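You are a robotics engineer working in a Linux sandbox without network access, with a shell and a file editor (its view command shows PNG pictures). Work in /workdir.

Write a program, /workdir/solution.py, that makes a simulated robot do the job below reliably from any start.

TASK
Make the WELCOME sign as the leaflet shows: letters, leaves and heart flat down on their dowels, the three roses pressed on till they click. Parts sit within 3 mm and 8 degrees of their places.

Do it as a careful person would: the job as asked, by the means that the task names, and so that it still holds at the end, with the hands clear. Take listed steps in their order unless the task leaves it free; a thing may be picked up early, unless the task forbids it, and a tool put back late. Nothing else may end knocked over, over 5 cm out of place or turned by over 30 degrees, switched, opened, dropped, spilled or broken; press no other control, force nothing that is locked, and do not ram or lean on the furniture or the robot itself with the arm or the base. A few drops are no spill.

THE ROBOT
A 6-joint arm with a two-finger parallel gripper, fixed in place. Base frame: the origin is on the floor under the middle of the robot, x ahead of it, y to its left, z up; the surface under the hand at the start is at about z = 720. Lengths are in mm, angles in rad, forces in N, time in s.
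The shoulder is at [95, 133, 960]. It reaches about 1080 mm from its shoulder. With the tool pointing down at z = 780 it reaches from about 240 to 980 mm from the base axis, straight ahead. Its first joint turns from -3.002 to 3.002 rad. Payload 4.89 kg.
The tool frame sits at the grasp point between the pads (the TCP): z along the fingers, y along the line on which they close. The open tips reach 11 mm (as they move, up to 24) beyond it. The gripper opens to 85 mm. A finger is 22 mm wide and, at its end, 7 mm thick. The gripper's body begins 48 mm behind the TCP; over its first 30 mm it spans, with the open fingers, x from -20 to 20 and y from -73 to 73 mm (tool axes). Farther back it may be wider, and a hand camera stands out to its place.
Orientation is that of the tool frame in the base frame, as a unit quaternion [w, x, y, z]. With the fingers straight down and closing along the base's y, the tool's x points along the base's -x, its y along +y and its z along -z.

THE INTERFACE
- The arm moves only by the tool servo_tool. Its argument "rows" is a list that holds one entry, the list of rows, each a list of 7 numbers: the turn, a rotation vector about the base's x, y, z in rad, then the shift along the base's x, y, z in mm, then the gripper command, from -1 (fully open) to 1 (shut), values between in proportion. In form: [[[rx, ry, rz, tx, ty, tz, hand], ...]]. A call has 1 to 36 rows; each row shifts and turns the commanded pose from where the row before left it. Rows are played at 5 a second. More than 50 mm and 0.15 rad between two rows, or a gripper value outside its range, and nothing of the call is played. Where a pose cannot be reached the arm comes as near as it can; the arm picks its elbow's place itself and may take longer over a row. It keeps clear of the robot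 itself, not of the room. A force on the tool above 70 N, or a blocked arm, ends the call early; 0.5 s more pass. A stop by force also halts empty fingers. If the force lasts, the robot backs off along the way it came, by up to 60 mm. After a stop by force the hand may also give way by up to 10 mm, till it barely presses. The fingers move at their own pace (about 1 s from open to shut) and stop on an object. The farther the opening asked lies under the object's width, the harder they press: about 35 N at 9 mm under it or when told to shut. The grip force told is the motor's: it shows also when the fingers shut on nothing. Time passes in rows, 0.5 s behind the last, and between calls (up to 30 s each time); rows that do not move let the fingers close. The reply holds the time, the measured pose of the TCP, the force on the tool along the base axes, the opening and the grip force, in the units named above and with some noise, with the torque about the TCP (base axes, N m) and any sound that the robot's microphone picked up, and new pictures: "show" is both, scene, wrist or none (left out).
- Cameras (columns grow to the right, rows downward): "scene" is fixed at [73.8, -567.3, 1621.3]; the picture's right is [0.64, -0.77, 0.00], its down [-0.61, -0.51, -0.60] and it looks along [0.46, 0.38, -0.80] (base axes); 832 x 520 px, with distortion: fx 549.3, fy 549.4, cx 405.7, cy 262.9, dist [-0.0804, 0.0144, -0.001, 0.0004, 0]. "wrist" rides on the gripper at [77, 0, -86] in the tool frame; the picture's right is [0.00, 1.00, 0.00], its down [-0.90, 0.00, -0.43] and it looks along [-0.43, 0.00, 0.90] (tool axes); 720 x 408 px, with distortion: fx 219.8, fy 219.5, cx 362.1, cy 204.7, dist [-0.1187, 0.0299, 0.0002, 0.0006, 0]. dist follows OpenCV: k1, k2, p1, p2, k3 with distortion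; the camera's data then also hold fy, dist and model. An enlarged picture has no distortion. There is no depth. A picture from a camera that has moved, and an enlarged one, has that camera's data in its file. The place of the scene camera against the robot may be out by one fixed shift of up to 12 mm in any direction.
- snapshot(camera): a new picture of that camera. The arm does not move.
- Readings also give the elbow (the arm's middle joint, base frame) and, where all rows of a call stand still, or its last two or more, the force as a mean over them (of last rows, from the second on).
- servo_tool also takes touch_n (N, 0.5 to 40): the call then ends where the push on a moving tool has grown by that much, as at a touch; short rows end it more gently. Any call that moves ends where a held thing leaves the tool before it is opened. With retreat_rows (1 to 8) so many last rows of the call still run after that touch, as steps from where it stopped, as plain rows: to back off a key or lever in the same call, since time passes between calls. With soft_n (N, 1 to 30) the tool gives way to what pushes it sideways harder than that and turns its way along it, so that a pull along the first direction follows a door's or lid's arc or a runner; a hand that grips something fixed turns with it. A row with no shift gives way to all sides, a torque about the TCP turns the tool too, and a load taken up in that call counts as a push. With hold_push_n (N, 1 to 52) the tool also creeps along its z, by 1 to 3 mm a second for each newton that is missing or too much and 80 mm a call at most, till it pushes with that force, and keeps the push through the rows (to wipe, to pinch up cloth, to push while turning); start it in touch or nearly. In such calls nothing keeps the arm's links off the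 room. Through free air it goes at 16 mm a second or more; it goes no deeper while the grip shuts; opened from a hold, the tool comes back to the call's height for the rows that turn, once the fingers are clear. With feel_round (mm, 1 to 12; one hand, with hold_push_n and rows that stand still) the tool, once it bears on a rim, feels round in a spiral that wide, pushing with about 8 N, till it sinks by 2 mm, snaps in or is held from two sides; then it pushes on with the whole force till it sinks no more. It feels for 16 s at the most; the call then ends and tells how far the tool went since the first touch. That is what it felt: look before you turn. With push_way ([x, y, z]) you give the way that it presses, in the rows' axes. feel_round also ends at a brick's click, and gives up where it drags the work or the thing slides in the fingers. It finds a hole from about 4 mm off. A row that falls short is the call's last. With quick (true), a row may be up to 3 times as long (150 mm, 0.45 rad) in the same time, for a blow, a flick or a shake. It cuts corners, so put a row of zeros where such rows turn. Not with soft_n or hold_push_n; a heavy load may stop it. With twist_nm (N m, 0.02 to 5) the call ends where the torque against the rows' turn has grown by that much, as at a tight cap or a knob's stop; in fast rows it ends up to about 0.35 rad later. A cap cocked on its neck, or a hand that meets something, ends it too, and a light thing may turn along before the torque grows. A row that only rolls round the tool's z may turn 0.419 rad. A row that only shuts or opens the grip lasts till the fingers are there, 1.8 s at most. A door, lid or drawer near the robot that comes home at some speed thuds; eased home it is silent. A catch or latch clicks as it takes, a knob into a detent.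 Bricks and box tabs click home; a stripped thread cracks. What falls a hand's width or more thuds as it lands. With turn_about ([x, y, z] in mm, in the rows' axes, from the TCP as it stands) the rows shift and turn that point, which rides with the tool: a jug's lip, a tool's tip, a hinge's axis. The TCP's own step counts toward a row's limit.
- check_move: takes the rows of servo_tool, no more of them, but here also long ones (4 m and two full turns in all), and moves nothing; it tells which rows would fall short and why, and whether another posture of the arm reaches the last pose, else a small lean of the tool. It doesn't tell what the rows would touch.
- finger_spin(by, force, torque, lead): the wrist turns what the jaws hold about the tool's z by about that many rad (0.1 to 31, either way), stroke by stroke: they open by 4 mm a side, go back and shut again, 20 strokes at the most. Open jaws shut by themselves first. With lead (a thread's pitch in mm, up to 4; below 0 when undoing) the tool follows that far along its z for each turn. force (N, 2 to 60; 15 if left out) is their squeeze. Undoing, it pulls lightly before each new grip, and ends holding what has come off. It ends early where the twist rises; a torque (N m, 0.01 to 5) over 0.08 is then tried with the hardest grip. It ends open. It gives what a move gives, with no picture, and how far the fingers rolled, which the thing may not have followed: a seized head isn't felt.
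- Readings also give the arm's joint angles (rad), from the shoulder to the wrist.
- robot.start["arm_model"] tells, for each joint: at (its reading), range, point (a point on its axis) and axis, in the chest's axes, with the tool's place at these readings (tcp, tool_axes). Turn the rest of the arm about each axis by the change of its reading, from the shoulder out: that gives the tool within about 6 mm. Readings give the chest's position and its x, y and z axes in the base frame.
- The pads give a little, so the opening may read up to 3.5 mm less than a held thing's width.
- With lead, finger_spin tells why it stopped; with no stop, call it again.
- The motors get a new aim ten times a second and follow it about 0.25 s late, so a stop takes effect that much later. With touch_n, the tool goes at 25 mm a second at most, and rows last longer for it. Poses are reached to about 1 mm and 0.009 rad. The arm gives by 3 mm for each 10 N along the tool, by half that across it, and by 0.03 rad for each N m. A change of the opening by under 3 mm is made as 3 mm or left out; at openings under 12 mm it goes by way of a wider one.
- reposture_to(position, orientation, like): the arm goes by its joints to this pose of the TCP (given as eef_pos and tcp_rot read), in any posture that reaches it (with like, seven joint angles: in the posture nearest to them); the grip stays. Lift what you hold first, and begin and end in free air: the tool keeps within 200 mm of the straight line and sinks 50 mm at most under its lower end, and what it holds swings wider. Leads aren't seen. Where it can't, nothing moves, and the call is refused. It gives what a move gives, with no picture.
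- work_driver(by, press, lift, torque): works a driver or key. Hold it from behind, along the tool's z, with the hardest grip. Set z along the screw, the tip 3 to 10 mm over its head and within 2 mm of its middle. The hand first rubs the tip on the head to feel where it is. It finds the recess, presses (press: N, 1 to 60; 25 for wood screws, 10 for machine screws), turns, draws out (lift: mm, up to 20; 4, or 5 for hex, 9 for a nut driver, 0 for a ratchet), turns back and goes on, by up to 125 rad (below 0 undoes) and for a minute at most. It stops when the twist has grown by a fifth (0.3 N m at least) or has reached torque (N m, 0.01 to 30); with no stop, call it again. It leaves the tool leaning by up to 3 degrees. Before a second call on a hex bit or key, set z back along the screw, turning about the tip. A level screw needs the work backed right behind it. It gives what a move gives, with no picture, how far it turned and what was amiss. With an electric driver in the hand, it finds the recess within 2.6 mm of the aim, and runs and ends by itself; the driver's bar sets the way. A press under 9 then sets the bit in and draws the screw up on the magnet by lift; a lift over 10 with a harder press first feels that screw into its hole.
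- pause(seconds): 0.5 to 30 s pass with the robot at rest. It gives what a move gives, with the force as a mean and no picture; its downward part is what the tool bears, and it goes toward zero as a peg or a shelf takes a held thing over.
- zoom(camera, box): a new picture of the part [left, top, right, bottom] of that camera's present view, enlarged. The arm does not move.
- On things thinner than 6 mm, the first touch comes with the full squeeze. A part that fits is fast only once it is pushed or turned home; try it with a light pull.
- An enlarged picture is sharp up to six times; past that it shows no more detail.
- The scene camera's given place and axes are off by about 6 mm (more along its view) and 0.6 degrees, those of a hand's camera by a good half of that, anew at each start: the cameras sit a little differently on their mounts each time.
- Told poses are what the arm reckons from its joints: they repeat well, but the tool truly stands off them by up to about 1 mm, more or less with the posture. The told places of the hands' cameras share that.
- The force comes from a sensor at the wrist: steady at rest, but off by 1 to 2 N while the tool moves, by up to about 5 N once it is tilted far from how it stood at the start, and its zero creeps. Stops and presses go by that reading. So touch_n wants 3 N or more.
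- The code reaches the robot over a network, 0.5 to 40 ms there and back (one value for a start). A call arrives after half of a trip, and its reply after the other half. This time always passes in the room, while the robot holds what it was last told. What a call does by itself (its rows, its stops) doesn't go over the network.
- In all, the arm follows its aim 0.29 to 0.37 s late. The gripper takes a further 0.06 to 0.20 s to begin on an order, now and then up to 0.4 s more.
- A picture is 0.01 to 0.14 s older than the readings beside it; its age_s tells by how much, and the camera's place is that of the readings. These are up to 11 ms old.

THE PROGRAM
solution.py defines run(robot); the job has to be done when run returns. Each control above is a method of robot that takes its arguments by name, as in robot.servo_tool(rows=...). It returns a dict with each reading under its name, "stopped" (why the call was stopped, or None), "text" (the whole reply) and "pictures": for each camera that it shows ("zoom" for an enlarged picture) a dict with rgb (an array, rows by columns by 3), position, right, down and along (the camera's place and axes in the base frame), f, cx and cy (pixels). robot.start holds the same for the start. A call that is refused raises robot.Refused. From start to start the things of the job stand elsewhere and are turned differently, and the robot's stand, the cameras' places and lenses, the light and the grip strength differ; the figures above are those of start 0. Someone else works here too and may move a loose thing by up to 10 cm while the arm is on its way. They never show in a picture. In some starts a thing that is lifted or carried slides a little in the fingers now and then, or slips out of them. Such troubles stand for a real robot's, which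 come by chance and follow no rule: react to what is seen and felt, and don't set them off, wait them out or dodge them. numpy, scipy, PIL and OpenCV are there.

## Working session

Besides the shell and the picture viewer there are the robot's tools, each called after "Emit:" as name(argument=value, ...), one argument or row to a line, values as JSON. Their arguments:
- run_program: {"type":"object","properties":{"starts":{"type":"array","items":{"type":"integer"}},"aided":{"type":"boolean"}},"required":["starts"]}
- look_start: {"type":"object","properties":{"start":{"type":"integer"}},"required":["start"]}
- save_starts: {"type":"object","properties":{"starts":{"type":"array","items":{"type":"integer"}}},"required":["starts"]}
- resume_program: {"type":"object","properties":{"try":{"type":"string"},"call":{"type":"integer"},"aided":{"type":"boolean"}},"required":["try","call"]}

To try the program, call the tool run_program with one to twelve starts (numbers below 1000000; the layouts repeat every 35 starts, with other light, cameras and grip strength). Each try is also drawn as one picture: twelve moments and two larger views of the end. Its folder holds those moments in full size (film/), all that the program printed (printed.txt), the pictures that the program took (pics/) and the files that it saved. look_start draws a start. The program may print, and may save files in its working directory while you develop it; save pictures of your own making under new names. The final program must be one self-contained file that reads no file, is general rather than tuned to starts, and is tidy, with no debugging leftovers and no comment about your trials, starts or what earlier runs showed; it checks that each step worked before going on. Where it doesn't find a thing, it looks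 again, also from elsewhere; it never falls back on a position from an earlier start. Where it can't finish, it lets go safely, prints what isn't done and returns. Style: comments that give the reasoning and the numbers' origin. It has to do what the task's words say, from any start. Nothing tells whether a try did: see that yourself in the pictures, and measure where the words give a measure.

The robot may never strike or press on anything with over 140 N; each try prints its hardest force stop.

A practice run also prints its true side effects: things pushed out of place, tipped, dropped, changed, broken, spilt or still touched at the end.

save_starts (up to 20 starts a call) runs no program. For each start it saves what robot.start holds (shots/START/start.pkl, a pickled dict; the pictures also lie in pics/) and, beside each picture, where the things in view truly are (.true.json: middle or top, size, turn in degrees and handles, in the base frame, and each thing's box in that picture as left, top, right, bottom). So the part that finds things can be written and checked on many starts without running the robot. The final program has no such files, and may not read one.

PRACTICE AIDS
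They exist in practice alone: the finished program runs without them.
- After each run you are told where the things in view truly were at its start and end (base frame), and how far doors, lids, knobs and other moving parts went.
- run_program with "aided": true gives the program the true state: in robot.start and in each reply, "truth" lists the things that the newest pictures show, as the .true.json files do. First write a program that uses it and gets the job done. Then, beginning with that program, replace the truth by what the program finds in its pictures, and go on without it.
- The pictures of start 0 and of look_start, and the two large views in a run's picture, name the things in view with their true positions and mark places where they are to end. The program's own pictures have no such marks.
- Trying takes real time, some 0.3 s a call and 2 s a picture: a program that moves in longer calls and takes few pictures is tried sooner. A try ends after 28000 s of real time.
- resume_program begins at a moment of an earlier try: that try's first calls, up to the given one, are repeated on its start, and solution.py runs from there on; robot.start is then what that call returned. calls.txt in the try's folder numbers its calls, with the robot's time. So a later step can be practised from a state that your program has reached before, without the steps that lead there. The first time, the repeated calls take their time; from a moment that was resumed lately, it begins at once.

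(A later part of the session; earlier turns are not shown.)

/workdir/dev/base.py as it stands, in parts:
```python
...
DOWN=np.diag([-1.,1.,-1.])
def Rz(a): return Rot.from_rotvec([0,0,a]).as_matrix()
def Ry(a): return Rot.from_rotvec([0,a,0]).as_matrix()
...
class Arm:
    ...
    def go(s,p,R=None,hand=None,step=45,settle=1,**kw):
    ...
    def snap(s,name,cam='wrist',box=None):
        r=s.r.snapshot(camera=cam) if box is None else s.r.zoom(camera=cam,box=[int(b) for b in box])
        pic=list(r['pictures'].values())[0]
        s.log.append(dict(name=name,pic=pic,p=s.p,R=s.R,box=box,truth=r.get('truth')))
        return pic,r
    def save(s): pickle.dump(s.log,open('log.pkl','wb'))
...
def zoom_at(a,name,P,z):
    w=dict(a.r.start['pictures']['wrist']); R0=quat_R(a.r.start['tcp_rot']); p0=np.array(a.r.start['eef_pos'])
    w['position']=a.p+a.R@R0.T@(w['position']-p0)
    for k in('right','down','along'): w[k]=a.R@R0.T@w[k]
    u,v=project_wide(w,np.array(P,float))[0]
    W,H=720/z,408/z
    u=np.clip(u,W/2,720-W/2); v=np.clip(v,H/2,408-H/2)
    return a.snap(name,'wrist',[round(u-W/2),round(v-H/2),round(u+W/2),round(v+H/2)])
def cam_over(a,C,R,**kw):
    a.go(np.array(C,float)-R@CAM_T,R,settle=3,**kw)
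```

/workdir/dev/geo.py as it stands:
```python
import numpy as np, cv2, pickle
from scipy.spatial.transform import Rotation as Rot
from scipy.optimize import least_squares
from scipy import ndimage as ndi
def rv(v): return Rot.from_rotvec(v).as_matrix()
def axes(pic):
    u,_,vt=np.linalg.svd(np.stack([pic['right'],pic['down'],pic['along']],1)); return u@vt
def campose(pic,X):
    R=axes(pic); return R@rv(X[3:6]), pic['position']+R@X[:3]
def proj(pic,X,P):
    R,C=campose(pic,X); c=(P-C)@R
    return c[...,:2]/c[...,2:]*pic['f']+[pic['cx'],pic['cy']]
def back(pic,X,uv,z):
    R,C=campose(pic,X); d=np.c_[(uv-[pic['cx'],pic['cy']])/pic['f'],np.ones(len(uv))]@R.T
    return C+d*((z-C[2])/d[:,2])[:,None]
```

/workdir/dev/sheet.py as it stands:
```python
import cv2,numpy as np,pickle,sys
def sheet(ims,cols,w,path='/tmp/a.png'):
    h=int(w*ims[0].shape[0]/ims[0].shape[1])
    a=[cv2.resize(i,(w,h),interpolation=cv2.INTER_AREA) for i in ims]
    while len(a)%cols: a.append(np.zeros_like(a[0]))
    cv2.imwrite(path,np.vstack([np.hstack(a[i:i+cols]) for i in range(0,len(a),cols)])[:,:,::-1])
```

View /tmp/a.png

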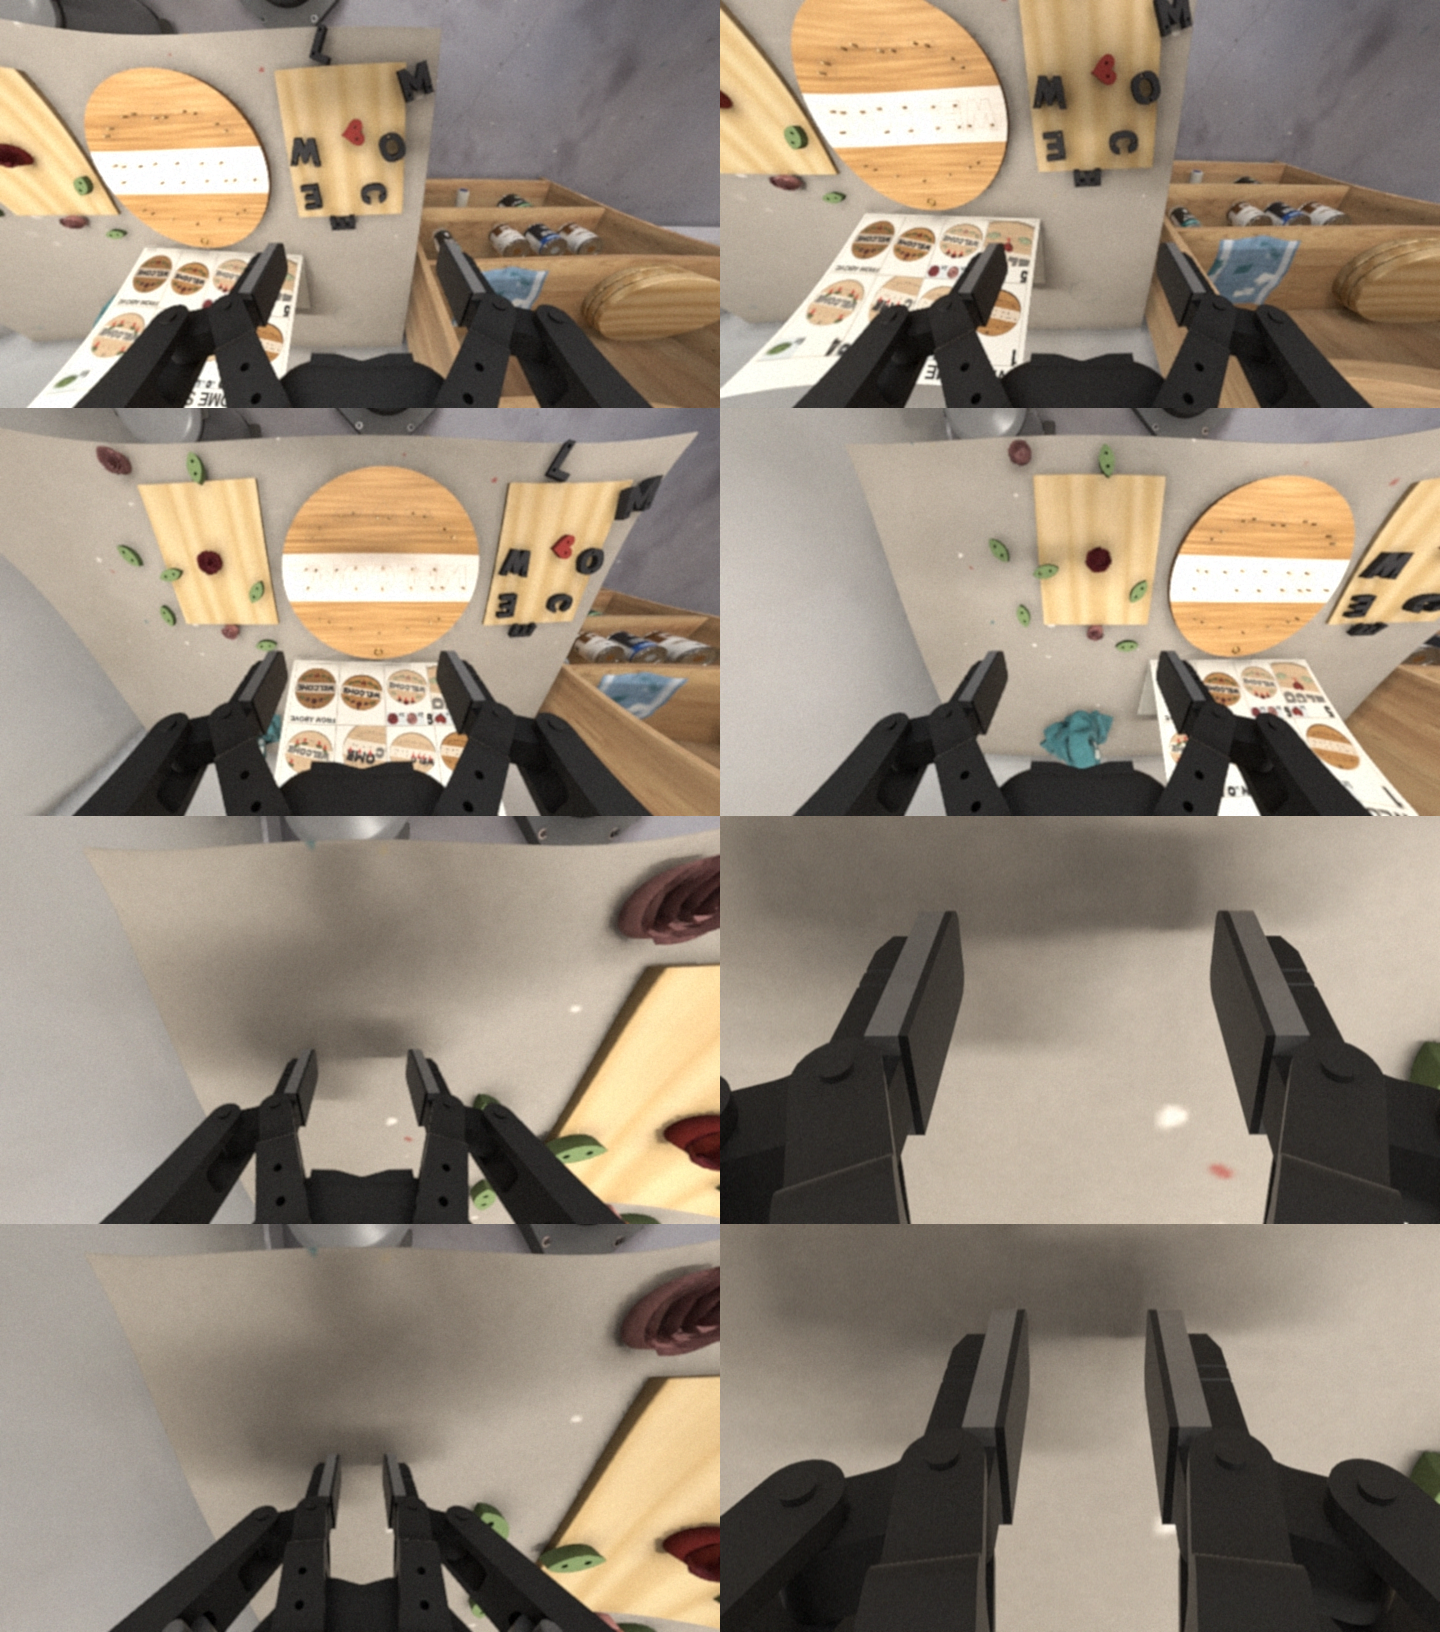

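```bash
cd /workdir/dev; python3 -c "
from geo import *
import json
def ray(p,uv):
    K=np.array([[p['f'],0,p['cx']],[0,p['fy'],p['cy']],[0,0,1]]); q=cv2.undistortPointsIter(np.float64([[uv]]),K,np.array(p['dist']),None,None,(3,100,1e-9))[0,0]
    return axes(p)@[q[0],q[1],1]
def onz(p,uv,z): d=ray(p,uv); return p['position']+d*(z-p['position'][2])/d[2]
def ony(p,uv,y): d=ray(p,uv); return p['position']+d*(y-p['position'][1])/d[1]
L=pickle.load(open('../runs/004_start0/log.pkl','rb'))
print('leaflet foot',onz(L[0]['pic'],(144,249),720).round(),onz(L[0]['pic'],(303,255),720).round(),onz(L[1]['pic'],(144,214),720).round(),onz(L[1]['pic'],(318,219),720).round())
print('table',[onz(L[0]['pic'],q,720).round() for q in((440,29),(420,200),(403,345),(200,335))],[onz(L[3]['pic'],q,720).round() for q in((128,35),(265,345))])
print('mats',[onz(L[3]['pic'],q,729).round() for q in((314,67),(446,67),(426,217),(324,217))],[onz(L[0]['pic'],q,729).round() for q in((276,70),(408,63),(403,215),(298,216))])
S=lambda s:pickle.load(open(f'../shots/{s}/start.pkl','rb'))['pictures']['scene']
for s,nom,c in ((0,(640,-65),[(379,135),(521,216),(421,9),(585,84)]),(6,(740,-115),[(390,205),(526,293),(441,81),(601,150)]),(1,(740,-165),[(429,163),(538,256),(481,51),(619,146)]),(2,(640,-165),[(268,265),(408,182),(195,117),(358,58)]),(9,(640,-215),[(315,257),(420,184),(239,141),(369,44)])):
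    p=S(s); a,b=onz(p,c[0],720),onz(p,c[1],720); n=np.r_[nom,0]
    print(s,(a-n).round(),(b-n).round(),(ony(p,c[2],a[1])-n).round(),(ony(p,c[3],b[1])-n).round())
A=[];b=[]
for p,nom,uv in ((S(6),(740,-115),(320,70)),(S(8),(740,-65),(95,345)),(S(11),(790,-15),(405,50)),(S(2),(640,-165),(100,290)),(L[0]['pic'],(640,-65),(424,230)),(L[1]['pic'],(640,-65),(450,220))):
    d=ray(p,uv); n=np.array([-d[1],d[0]]); n/=np.linalg.norm(n); A.append(n); b.append(n@(p['position'][:2]-nom))
x=np.linalg.lstsq(np.array(A),np.array(b),rcond=None)[0]; print('shelf corner',x,np.array(A)@x-b)
"
cd /workdir; cat dev/base.py > solution.py; cat >> solution.py <<'EOF'
def run(robot):
    a=Arm(robot)
    B=np.array([640,-65,740.])
    for n,c in dict(large=[605,-390,742.],small=[433,-518,732.]).items():
        c=np.array(c)
        a.go(c+[0,0,150],DOWN)
        cam_over(a,c+[0,0,170],DOWN); zoom_at(a,n,c,5)
        for yaw in np.radians(np.arange(-105,226,30)):
            R=Rz(-yaw)@DOWN
            a.go(c+[0,0,70],R,settle=3); zoom_at(a,n,c,5)
        for yaw in np.radians(np.arange(195,-106,-60)):
            R=Rz(-yaw)@DOWN
            a.go(c+Rz(-yaw)@[-70,0,35],R,settle=3); zoom_at(a,n,c,5)
        a.go(a.p+[0,0,100],DOWN)
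    a.go([600,-200,950],DOWN)
    a.go([760,-200,860],Ry(-0.5)@DOWN,settle=3)
    a.snap('leaflet'); zoom_at(a,'leaflet',[880,-215,790],5)
    a.save()
EOF
```

```text
leaflet foot [ 848. -271.  720.] [854. 159. 720.] [ 844. -270.  720.] [855. 154. 720.]
table [array([406., 427., 720.]), array([710., 422., 720.]), array([1229.,  433.,  720.]), array([1207., -247.,  720.])] [array([ 404., -811.,  720.]), array([1236., -743.,  720.])]
mats [array([ 464., -498.,  729.]), array([ 462., -280.,  729.]), array([ 744., -283.,  729.]), array([ 744., -500.,  729.])] [array([467., 158., 729.]), array([460., 376., 729.]), array([741., 387., 729.]), array([743., 165., 729.])]
0 [212. 235. 720.] [ 210. -183.  720.] [369. 235. 985.] [ 368. -183.  977.]
6 [204. 162. 720.] [ 202. -250.  720.] [364. 162. 986.] [ 362. -250.  978.]
1 [199. 192. 720.] [ 285. -202.  720.] [ 323.  192. 1029.] [ 386. -202. 1038.]
2 [242. 189. 720.] [ 233. -246.  720.] [388. 189. 989.] [ 379. -246.  992.]
9 [197. 139. 720.] [ 160. -195.  720.] [372. 139. 975.] [ 314. -195. 1055.]
shelf corner [225.47745069 517.39046867] [ 39.08346827  -5.50557793 -22.25071574  14.33783611 -26.9911762
   1.96400375]
```

Emit:
run_program(
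  starts=[0],
)

```text
start 0: the program ran to its end; ended at 107 s after 84 calls; force stops 0; side effects: none; picture: runs/005_start0/film.png
truly, at the start (base frame, mm): round sign board middle [640.0, -65.0, 735.0], turned -90.0 degrees; wooden letter w middle [607.0, 196.0, 736.0], turned -93.0 degrees; wooden letter e middle [759.0, 260.0, 732.0], turned -176.0 degrees; wooden letter l middle [435.0, 240.0, 731.0], turned 69.0 degrees; wooden letter c middle [691.0, 324.0, 736.0], turned 8.0 degrees; wooden letter o middle [599.0, 355.0, 736.0], turned -68.0 degrees; wooden letter m middle [490.0, 389.0, 733.0], turned 112.0 degrees; wooden letter e middle [697.0, 200.0, 736.0], turned -84.0 degrees; wooden leaf middle [800.0, -319.0, 726.0], turned 95.0 degrees; wooden leaf middle [628.0, -487.0, 735.0], turned -77.0 degrees; wooden leaf middle [725.0, -542.0, 726.0], turned -170.0 degrees; wooden leaf middle [668.0, -310.0, 735.0], turned 149.0 degrees; wooden leaf middle [446.0, -380.0, 731.0], turned -171.0 degrees; wooden leaf middle [589.0, -573.0, 726.0], turned -146.0 degrees; wooden heart middle [574.0, 284.0, 735.0], turned 9.0 degrees; large rose middle [605.0, -390.0, 742.0], turned 0.0 degrees
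truly, at the end (base frame, mm): round sign board middle [640.0, -65.0, 735.0], turned -90.0 degrees; wooden letter e middle [759.0, 260.0, 732.0], turned -176.0 degrees; wooden letter l middle [435.0, 240.0, 731.0], turned 69.0 degrees; wooden letter m middle [490.0, 389.0, 733.0], turned 112.0 degrees; wooden letter e middle [697.0, 200.0, 736.0], turned -84.0 degrees; wooden leaf middle [800.0, -319.0, 726.0], turned 95.0 degrees; wooden leaf middle [628.0, -487.0, 735.0], turned -77.0 degrees; wooden leaf middle [725.0, -542.0, 726.0], turned -170.0 degrees; wooden leaf middle [668.0, -310.0, 735.0], turned 149.0 degrees; wooden leaf middle [446.0, -380.0, 731.0], turned -171.0 degrees; wooden leaf middle [589.0, -573.0, 726.0], turned -146.0 degrees; wooden heart middle [574.0, 284.0, 735.0], turned 9.0 degrees; large rose middle [605.0, -390.0, 742.0], turned 0.0 degrees; small rose middle [433.0, -518.0, 732.0], turned -133.0 degrees; small rose middle [762.0, -392.0, 736.0], turned -36.0 degrees; sign leaflet middle [944.0, -53.0, 853.0], turned -92.0 degrees
```

```bash
cd /workdir/dev
python3 -c "
from sheet import *
L=pickle.load(open('../runs/005_start0/log.pkl','rb'))
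def crop(i): return i[:,130:590]
sheet([crop(L[i]['pic']['rgb']) for i in (0,1,4,7,13,15,19,20,23,26,32,34)],4,420)
cv2.imwrite('/tmp/b.png',np.vstack([L[-2]['pic']['rgb'],L[-1]['pic']['rgb']])[:,:,::-1])
"
```

```text
(no output)
```

View /tmp/a.png

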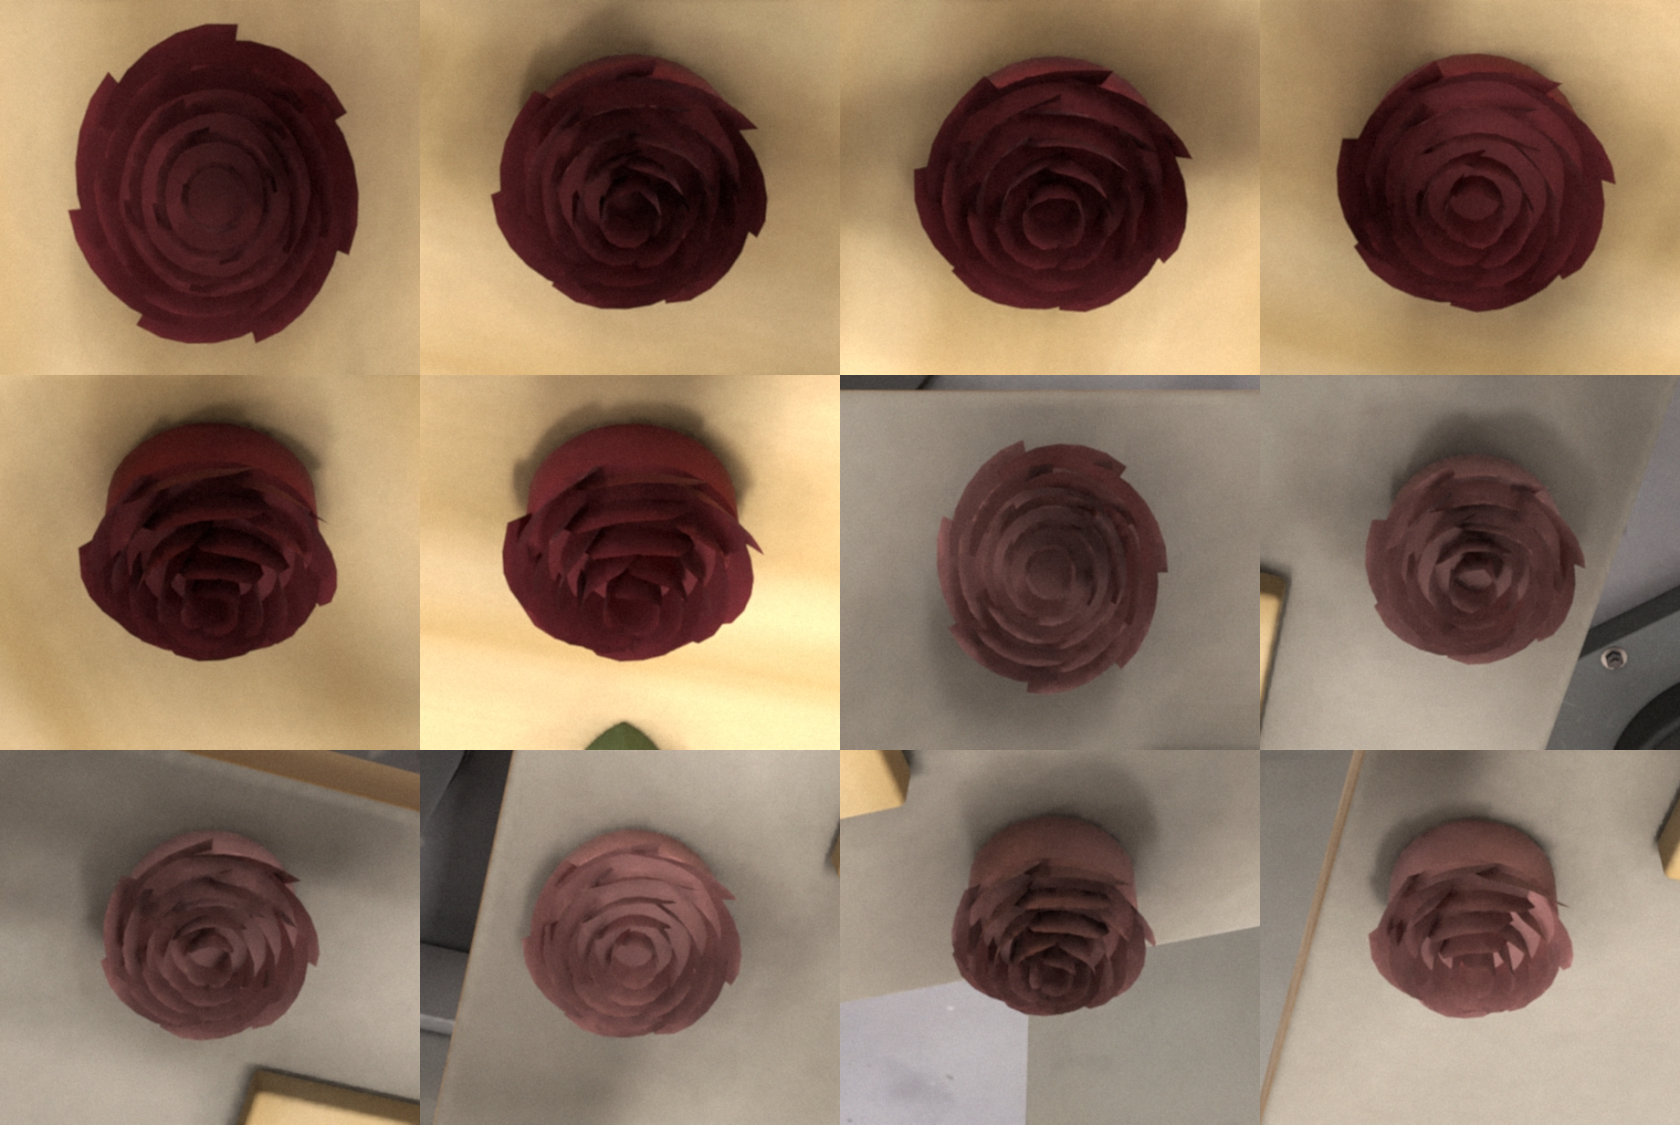

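View /tmp/b.png

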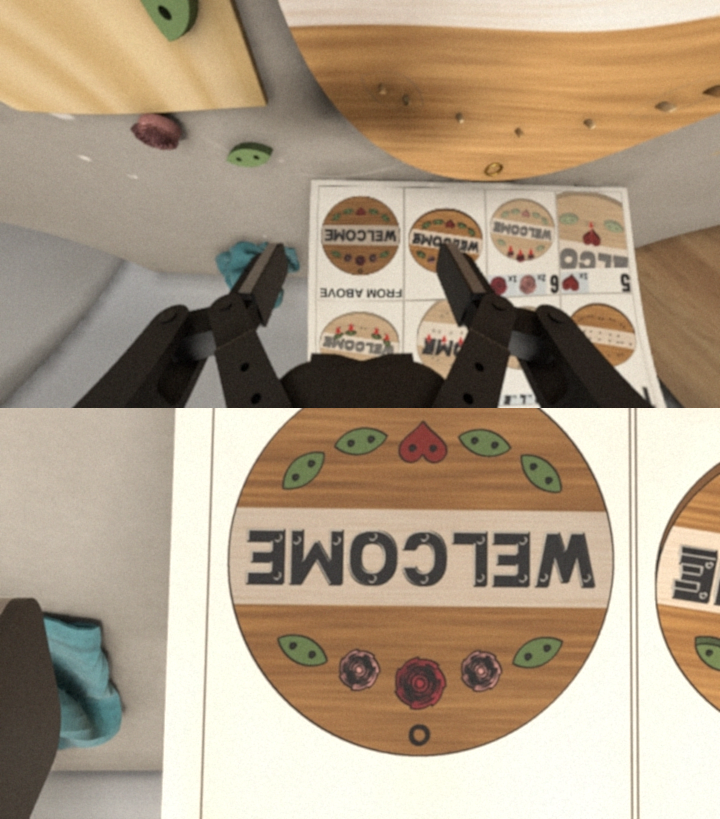

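```bash
cd /workdir/dev; python3 -c "
from geo import *
from scipy.interpolate import CubicSpline
T=pickle.load(open('traced.pkl','rb'))
def rad(p,c,angs):
    q=p-c; a=np.degrees(np.arctan2(q[:,1],q[:,0]))%360; o=np.argsort(a); return np.interp(np.array(angs)%360,a[o],np.hypot(*q.T)[o],period=360)
A=np.arange(0,91,15.)
for k in('Oo','Oi'):
    c=np.array([46.93,-.32]); r=np.array([rad(T[k],c,x) for x in(A,-A,180-A,180+A)]); print(k,r.mean(0).round(2),r.std(0).max().round(2))
for k,a0 in(('Co',21.3),('Ci',45.0)):
    c=np.array([-2.7,-.28]); p=T[k]; print(((p[0]-c).round(2),(p[-1]-c).round(2)))
    A=np.r_[a0,np.arange(15*(a0//15+1),181,15.)]; r=np.array([rad(p,c,x) for x in(A,-A)]); print(k,A,r.mean(0).round(2),r.std(0).max().round(2))
    print((r.mean(0)[:,None]*np.c_[np.cos(np.radians(A)),np.sin(np.radians(A))]).round(1).tolist())
def res(p,n):
    s=np.r_[0,np.cumsum(np.linalg.norm(np.diff(p,axis=0),axis=1))]; t=np.linspace(0,s[-1],n); return np.c_[np.interp(t,s,p[:,0]),np.interp(t,s,p[:,1])]
h=(res(T['Hr'],15)+res(T['Hl'][::-1],15)*[-1,1])/2+[0,112.8]; print(h.round(1).tolist())
"
cat > p1_model.py <<'EOF'
"""Make the WELCOME sign: letters, leaves and heart onto their dowels, then the roses.

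The hand camera is first calibrated on the board.  Each part is then found by
fitting its measured shape to enlarged pictures, gripped, measured once more in
the fingers, lowered onto its dowels and pressed home, and checked by touch and
by sight.  Lengths are in mm, angles in rad, forces in N; poses are 4 x 4.
"""
import itertools

import cv2
import numpy as np
from scipy import ndimage
from scipy.interpolate import CubicSpline
from scipy.spatial.transform import Rotation

UP = np.array([0.0, 0.0, 1.0])


# ----------------------------------------------------------------- geometry

def turn(vector):
    return cv2.Rodrigues(np.array(vector, float))[0]


def turn_vector(rotation):
    return Rotation.from_matrix(rotation).as_rotvec()


def pose(position=(0, 0, 0), rotation=None):
    out = np.eye(4)
    out[:3, 3] = position
    if rotation is not None:
        out[:3, :3] = rotation
    return out


def flat_pose(x, y, z, yaw):
    return pose((x, y, z), turn(yaw * UP))


def nudge(six):
    """The pose for three shifts and a rotation vector."""
    return pose(six[:3], turn(six[3:6]))


def inverse(p):
    return pose(-p[:3, :3].T @ p[:3, 3], p[:3, :3].T)


def apply(p, points):
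    return np.asarray(points, float) @ p[:3, :3].T + p[:3, 3]


def moved(p, shift):
    return pose(p[:3, 3] + shift, p[:3, :3])


def yaw_of(p):
    return np.arctan2(p[1, 0] - p[0, 1], p[0, 0] + p[1, 1])


def tilt_of(p):
    return np.arccos(np.clip(p[2, 2], -1, 1))


def apart(a, b):
    """The level distance between two poses."""
    return np.linalg.norm(a[:2, 3] - b[:2, 3])


def unit(v):
    return v / np.maximum(np.linalg.norm(v, axis=-1, keepdims=True), 1e-9)


def at_height(xy, z):
    xy = np.asarray(xy, float)
    return np.concatenate([xy, np.full(xy.shape[:-1] + (1,), float(z))], -1)


def circle(radius, count):
    angle = np.arange(count) * 2 * np.pi / count
    return radius * np.c_[np.cos(angle), np.sin(angle)]


def grid(*axes):
    return np.stack(np.meshgrid(*axes, indexing='ij'), -1).reshape(-1, len(axes))


def along(line, spacing, closed=True):
    """Evenly spread points on a polyline, and its direction at each."""
    line = np.asarray(line, float)
    if closed:
        line = np.vstack([line, line[:1]])
    steps = np.diff(line, axis=0)
    lengths = np.linalg.norm(steps, axis=1)
    ends = np.cumsum(lengths)
    count = max(1, int(ends[-1] / spacing))
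    s = (np.arange(count) + 0.5) * ends[-1] / count
    k = np.searchsorted(ends, s)
    return line[k + 1] - steps[k] * ((ends[k] - s) / lengths[k])[:, None], unit(steps[k])


def spline(points, count):
    points = np.array(points, float)
    s = np.r_[0, np.cumsum(np.linalg.norm(np.diff(points, axis=0), axis=1))]
    return CubicSpline(s, points)(np.linspace(0, s[-1], count))


def mirrored(half, axis):
    """A closed outline from one half and its image in coordinate `axis`."""
    half = np.array(half, float)
    other = half[abs(half[:, axis]) > 1e-6][::-1].copy()
    other[:, axis] *= -1
    return np.vstack([half, other])


def oval(radii):
    """An outline with two mirror lines, from its radii at 0, 15, ... 90 degrees."""
    quarter = CubicSpline(np.radians(np.arange(0, 91, 15)), radii, bc_type='clamped')
    ring = circle(1, 48)
    return ring * quarter(np.arctan2(abs(ring[:, 1]), abs(ring[:, 0])))[:, None]


# ------------------------------------------------------------------ the kit
# All sizes are measured in calibrated close pictures of the parts and of the
# outlines etched on the board.  A part's frame lies in the middle of its
# underside, x to the reader's right, y towards the top of the sign, z up.

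class Shape:
    """A kind of part: faces to draw it with, and edges to find in a picture."""

    def __init__(self, name, colour, height, grips, turns):
        self.name, self.colour, self.height = name, colour, height
        self.grips = grips      # (x, y, direction of closing, width, fit for the board)
        self.turns = turns      # the turns about z that leave it the same

    def build(self, faces, lines, outlines):
        self.faces, self.outlines = faces, outlines
        self.corners = np.vstack([ring for face in faces for ring in face])
        self.points, self.ways = map(np.vstack, zip(*(along(line, 1.2, False) for line in lines)))
        self.radius = np.linalg.norm(self.corners[:, :2], axis=1).max()


def walls(outline, height):
    """Faces and edges of an outline drawn up to a height."""
    low, high = at_height(outline, 0), at_height(outline, height)
    pairs = zip(range(len(low)), np.roll(range(len(low)), -1))
    faces = [[np.array([low[i], low[j], high[j], high[i]])] for i, j in pairs]
    lines = [np.vstack([ring, ring[:1]]) for ring in (low, high)]
    before = unit(outline - np.roll(outline, 1, 0))
    sharp = (before * np.roll(before, -1, 0)).sum(1) < 0.8
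    lines += [np.array([a, b]) for a, b in zip(low[sharp], high[sharp])]
    return faces, lines


class Flat(Shape):
    """A wooden part with two holes."""

    def __init__(self, name, colour, height, outlines, holes, grips, turns=(0,)):
        super().__init__(name, colour, height, grips, turns)
        outlines = [np.array(outline, float) for outline in outlines]
        faces = [[at_height(outline, z) for outline in outlines] for z in (0, height)]
        lines = []
        for outline in outlines:
            more_faces, more_lines = walls(outline, height)
            faces += more_faces
            lines += more_lines
        self.holes = np.array(holes, float)
        self.build(faces, lines, outlines)


class Rose(Shape):
    """A round base with one socket, under a ring of overlapping petals."""

    def __init__(self, name, colour, height, base, petals, heart):
        radius, rise = base
        grips = [(0, 0, a, 2 * radius, True) for a in np.arange(12) * np.pi / 12]
        super().__init__(name, colour, height, grips, np.arange(24) * np.pi / 12)
        foot = circle(radius, 36)
        faces, lines = walls(foot, rise)
        faces += [[at_height(foot, z)] for z in (0, rise)]
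        s = np.linspace(0, 1, 8)
        for start, span, r0, r1, r2, z0, z1, z2 in petals:
            r, z = (np.polyval(np.polyfit([0, 0.5, 1], v, 2), s) for v in ([r0, r1, r2], [z0, z1, z2]))
            way = np.c_[np.cos(start + span * s), np.sin(start + span * s)]
            rim, root = np.c_[way * r[:, None], z], at_height(way * (radius - 2), rise)
            faces += [[np.array([rim[i], rim[i + 1], root[i + 1], root[i]])] for i in range(7)]
            lines.append(rim)
        for r, z in heart:
            ring = at_height(circle(r, 24), z)
            faces += [[ring]] + [[np.array([a, b, b * [1, 1, 0], a * [1, 1, 0]])]
                                 for a, b in zip(ring, np.roll(ring, -1, 0))]
        self.holes = np.zeros((1, 2))
        self.build(faces, lines, [foot])


ACROSS, UPRIGHT = 0.0, np.pi / 2
# Letters stand 5 mm apart on the sign, so there they are held top to bottom.
# The other grips serve to bring an awkwardly lying part to a better spot.
W = Flat('letter W', 'black', 14, [mirrored(
    [(0, -8.4), (5.55, -25.9), (18.3, -25.9), (28.75, 25.9), (16.2, 25.9), (10.7, -1.7), (3.4, 21.35)], 0)],
    [(-20.7, 17), (20.7, 17)],
    [(0, -2.3, UPRIGHT, 47.2, True), (0, 8, ACROSS, 54.7, False)])
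E = Flat('letter E', 'black', 14, [mirrored(
    [(13.6, 4.9), (-5.4, 4.9), (-5.4, 14.55), (17.7, 14.55), (17.7, 25.9), (-17.7, 25.9)], 1)],
    [(-11.4, -18), (-11.4, 18)],
    [(x, 0, UPRIGHT, 51.8, True) for x in (-3, -8, 4)] + [(0, y, ACROSS, 35.4, False) for y in (-10, 10)])
L = Flat('letter L', 'black', 14,
         [[(-16.7, 25.9), (-16.7, -25.9), (16.7, -25.9), (16.7, -14.5), (-4.6, -14.5), (-4.6, 25.9)]],
         [(-10.6, -18), (-10.6, 18)],
         [(-8, 0, UPRIGHT, 51.8, True), (-10.65, 5, ACROSS, 12.1, False), (0, -18, ACROSS, 33.4, False)])
C = Flat('letter C', 'black', 14, [mirrored(np.vstack([
    spline([(-8.75, 0), (-8.4, 4.8), (-7.4, 8), (-6, 10.5), (-3.5, 13.1), (0, 14.1), (3.6, 13.3), (8.15, 8.1)], 11),
    spline([(20.85, 8.15), (19.6, 11.6), (16.9, 17), (12.3, 21.8), (6.6, 24.8), (0, 25.85), (-6.6, 24.7),
            (-12.4, 21.5), (-16.9, 16.9), (-19.6, 11.3), (-20.6, 5.5), (-20.85, 0)], 22)]), 1)],
    [(0.2, -20), (0.2, 20)],
    [(0, 0, UPRIGHT, 51.7, True), (0, 0, ACROSS, 41.7, False)])
O = Flat('letter O', 'black', 14,
         [oval([23.05, 23.6, 24.7, 25.6, 25.9, 25.85, 25.8]), oval([10.8, 11.05, 11.9, 13.0, 13.8, 14.1, 14.1])],
         [(0, -20), (0, 20)],
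         [(0, 0, UPRIGHT, 51.6, True), (0, 0, ACROSS, 46.1, False)], (0, np.pi))
M = Flat('letter M', 'black', 14, [mirrored(
    [(1.9, -15.1), (12.85, 3.7), (12.85, -25.9), (25.1, -25.9), (25.1, 25.9), (13.5, 25.9), (0, 2.5)], 0)],
    [(-19.05, -16), (19.05, -16)],
    [(x, 0, UPRIGHT, 51.8, True) for x in (16, -16)] + [(0, y, ACROSS, 50.2, False) for y in (0, -12, 12)])
LEAF = Flat('leaf', 'green', 12, [mirrored(    # two arcs of radius 33.3
    [(x, np.sqrt(33.29 ** 2 - x * x) - 20.79 if abs(x) < 26 else 0) for x in np.linspace(26, -26, 21)], 1)],
    [(-10, 0), (10, 0)],
    [(x, 0, UPRIGHT, 25, True) for x in (0, -6, 6)] + [(0, 0, ACROSS, 52, False)], (0, np.pi))
HEART = Flat('heart', 'red', 12, [mirrored(spline(
    [(0, -20.2), (3.7, -16.1), (7.6, -12.4), (11.6, -8.8), (15.5, -5.2), (19.2, -1.4), (22, 3.1), (23.1, 8.3),
     (22.1, 13.4), (18.7, 17.4), (14, 19.7), (8.7, 19.6), (3.9, 17.2), (0, 12)], 24), 0)],
    [(-10, 6.5), (10, 6.5)],
    [(0, 0, UPRIGHT, 40, True), (0, 8.3, ACROSS, 46.2, False)])
EOF
python3 - <<'EOF'
import sys; sys.path.insert(0,'/workdir/dev')
import pickle,numpy as np
from p1_model import *
from scipy.spatial import cKDTree
T=pickle.load(open('/workdir/dev/traced.pkl','rb'))
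for s,ks,c in((O,('Oo','Oi'),(46.93,-.32)),(C,('Co','Ci'),(-2.7,-.28)),(HEART,('Hl','Hr'),(.05,-112.8))):
    P=np.vstack([along(o,.02)[0] for o in s.outlines]); 
    for k in ks: d=cKDTree(P).query(T[k]-c)[0]; print(k,d.mean().round(3),d.max().round(2))
EOF
```

```text
Oo [23.05 23.52 24.81 25.96 26.47 26.26 25.81] 0.1
Oi [10.81 11.09 11.91 12.93 13.79 14.22 14.09] 0.1
(array([20.88,  8.07]), array([20.83, -8.25]))
Co [ 21.3  30.   45.   60.   75.   90.  105.  120.  135.  150.  165.  180. ] [22.4  23.12 24.89 25.92 26.21 25.82 26.08 25.71 24.48 22.86 21.32 20.89] 0.04
[[20.9, 8.1], [20.0, 11.6], [17.6, 17.6], [13.0, 22.4], [6.8, 25.3], [0.0, 25.8], [-6.7, 25.2], [-12.9, 22.3], [-17.3, 17.3], [-19.8, 11.4], [-20.6, 5.5], [-20.9, 0.0]]
(array([ 8.14, -8.2 ]), array([8.19, 8.02]))
Ci [ 45.  60.  75.  90. 105. 120. 135. 150. 165. 180.] [11.54 12.97 14.   14.11 13.85 12.65 10.97  9.64  8.9   8.75] 0.02
[[8.2, 8.2], [6.5, 11.2], [3.6, 13.5], [0.0, 14.1], [-3.6, 13.4], [-6.3, 11.0], [-7.8, 7.8], [-8.3, 4.8], [-8.6, 2.3], [-8.8, 0.0]]
[[0.4, -19.9], [3.2, -15.8], [6.7, -12.3], [10.5, -9.0], [14.1, -5.6], [17.7, -2.1], [20.9, 1.7], [22.7, 6.3], [22.8, 11.2], [20.6, 15.7], [16.8, 18.8], [12.0, 20.0], [7.1, 19.2], [3.0, 16.4], [0.4, 12.2]]
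Oo 0.303 0.67
Oi 0.063 0.19
Co 0.519 1.01
Ci 0.237 0.58
Hl 0.303 0.72
Hr 0.332 0.77
```

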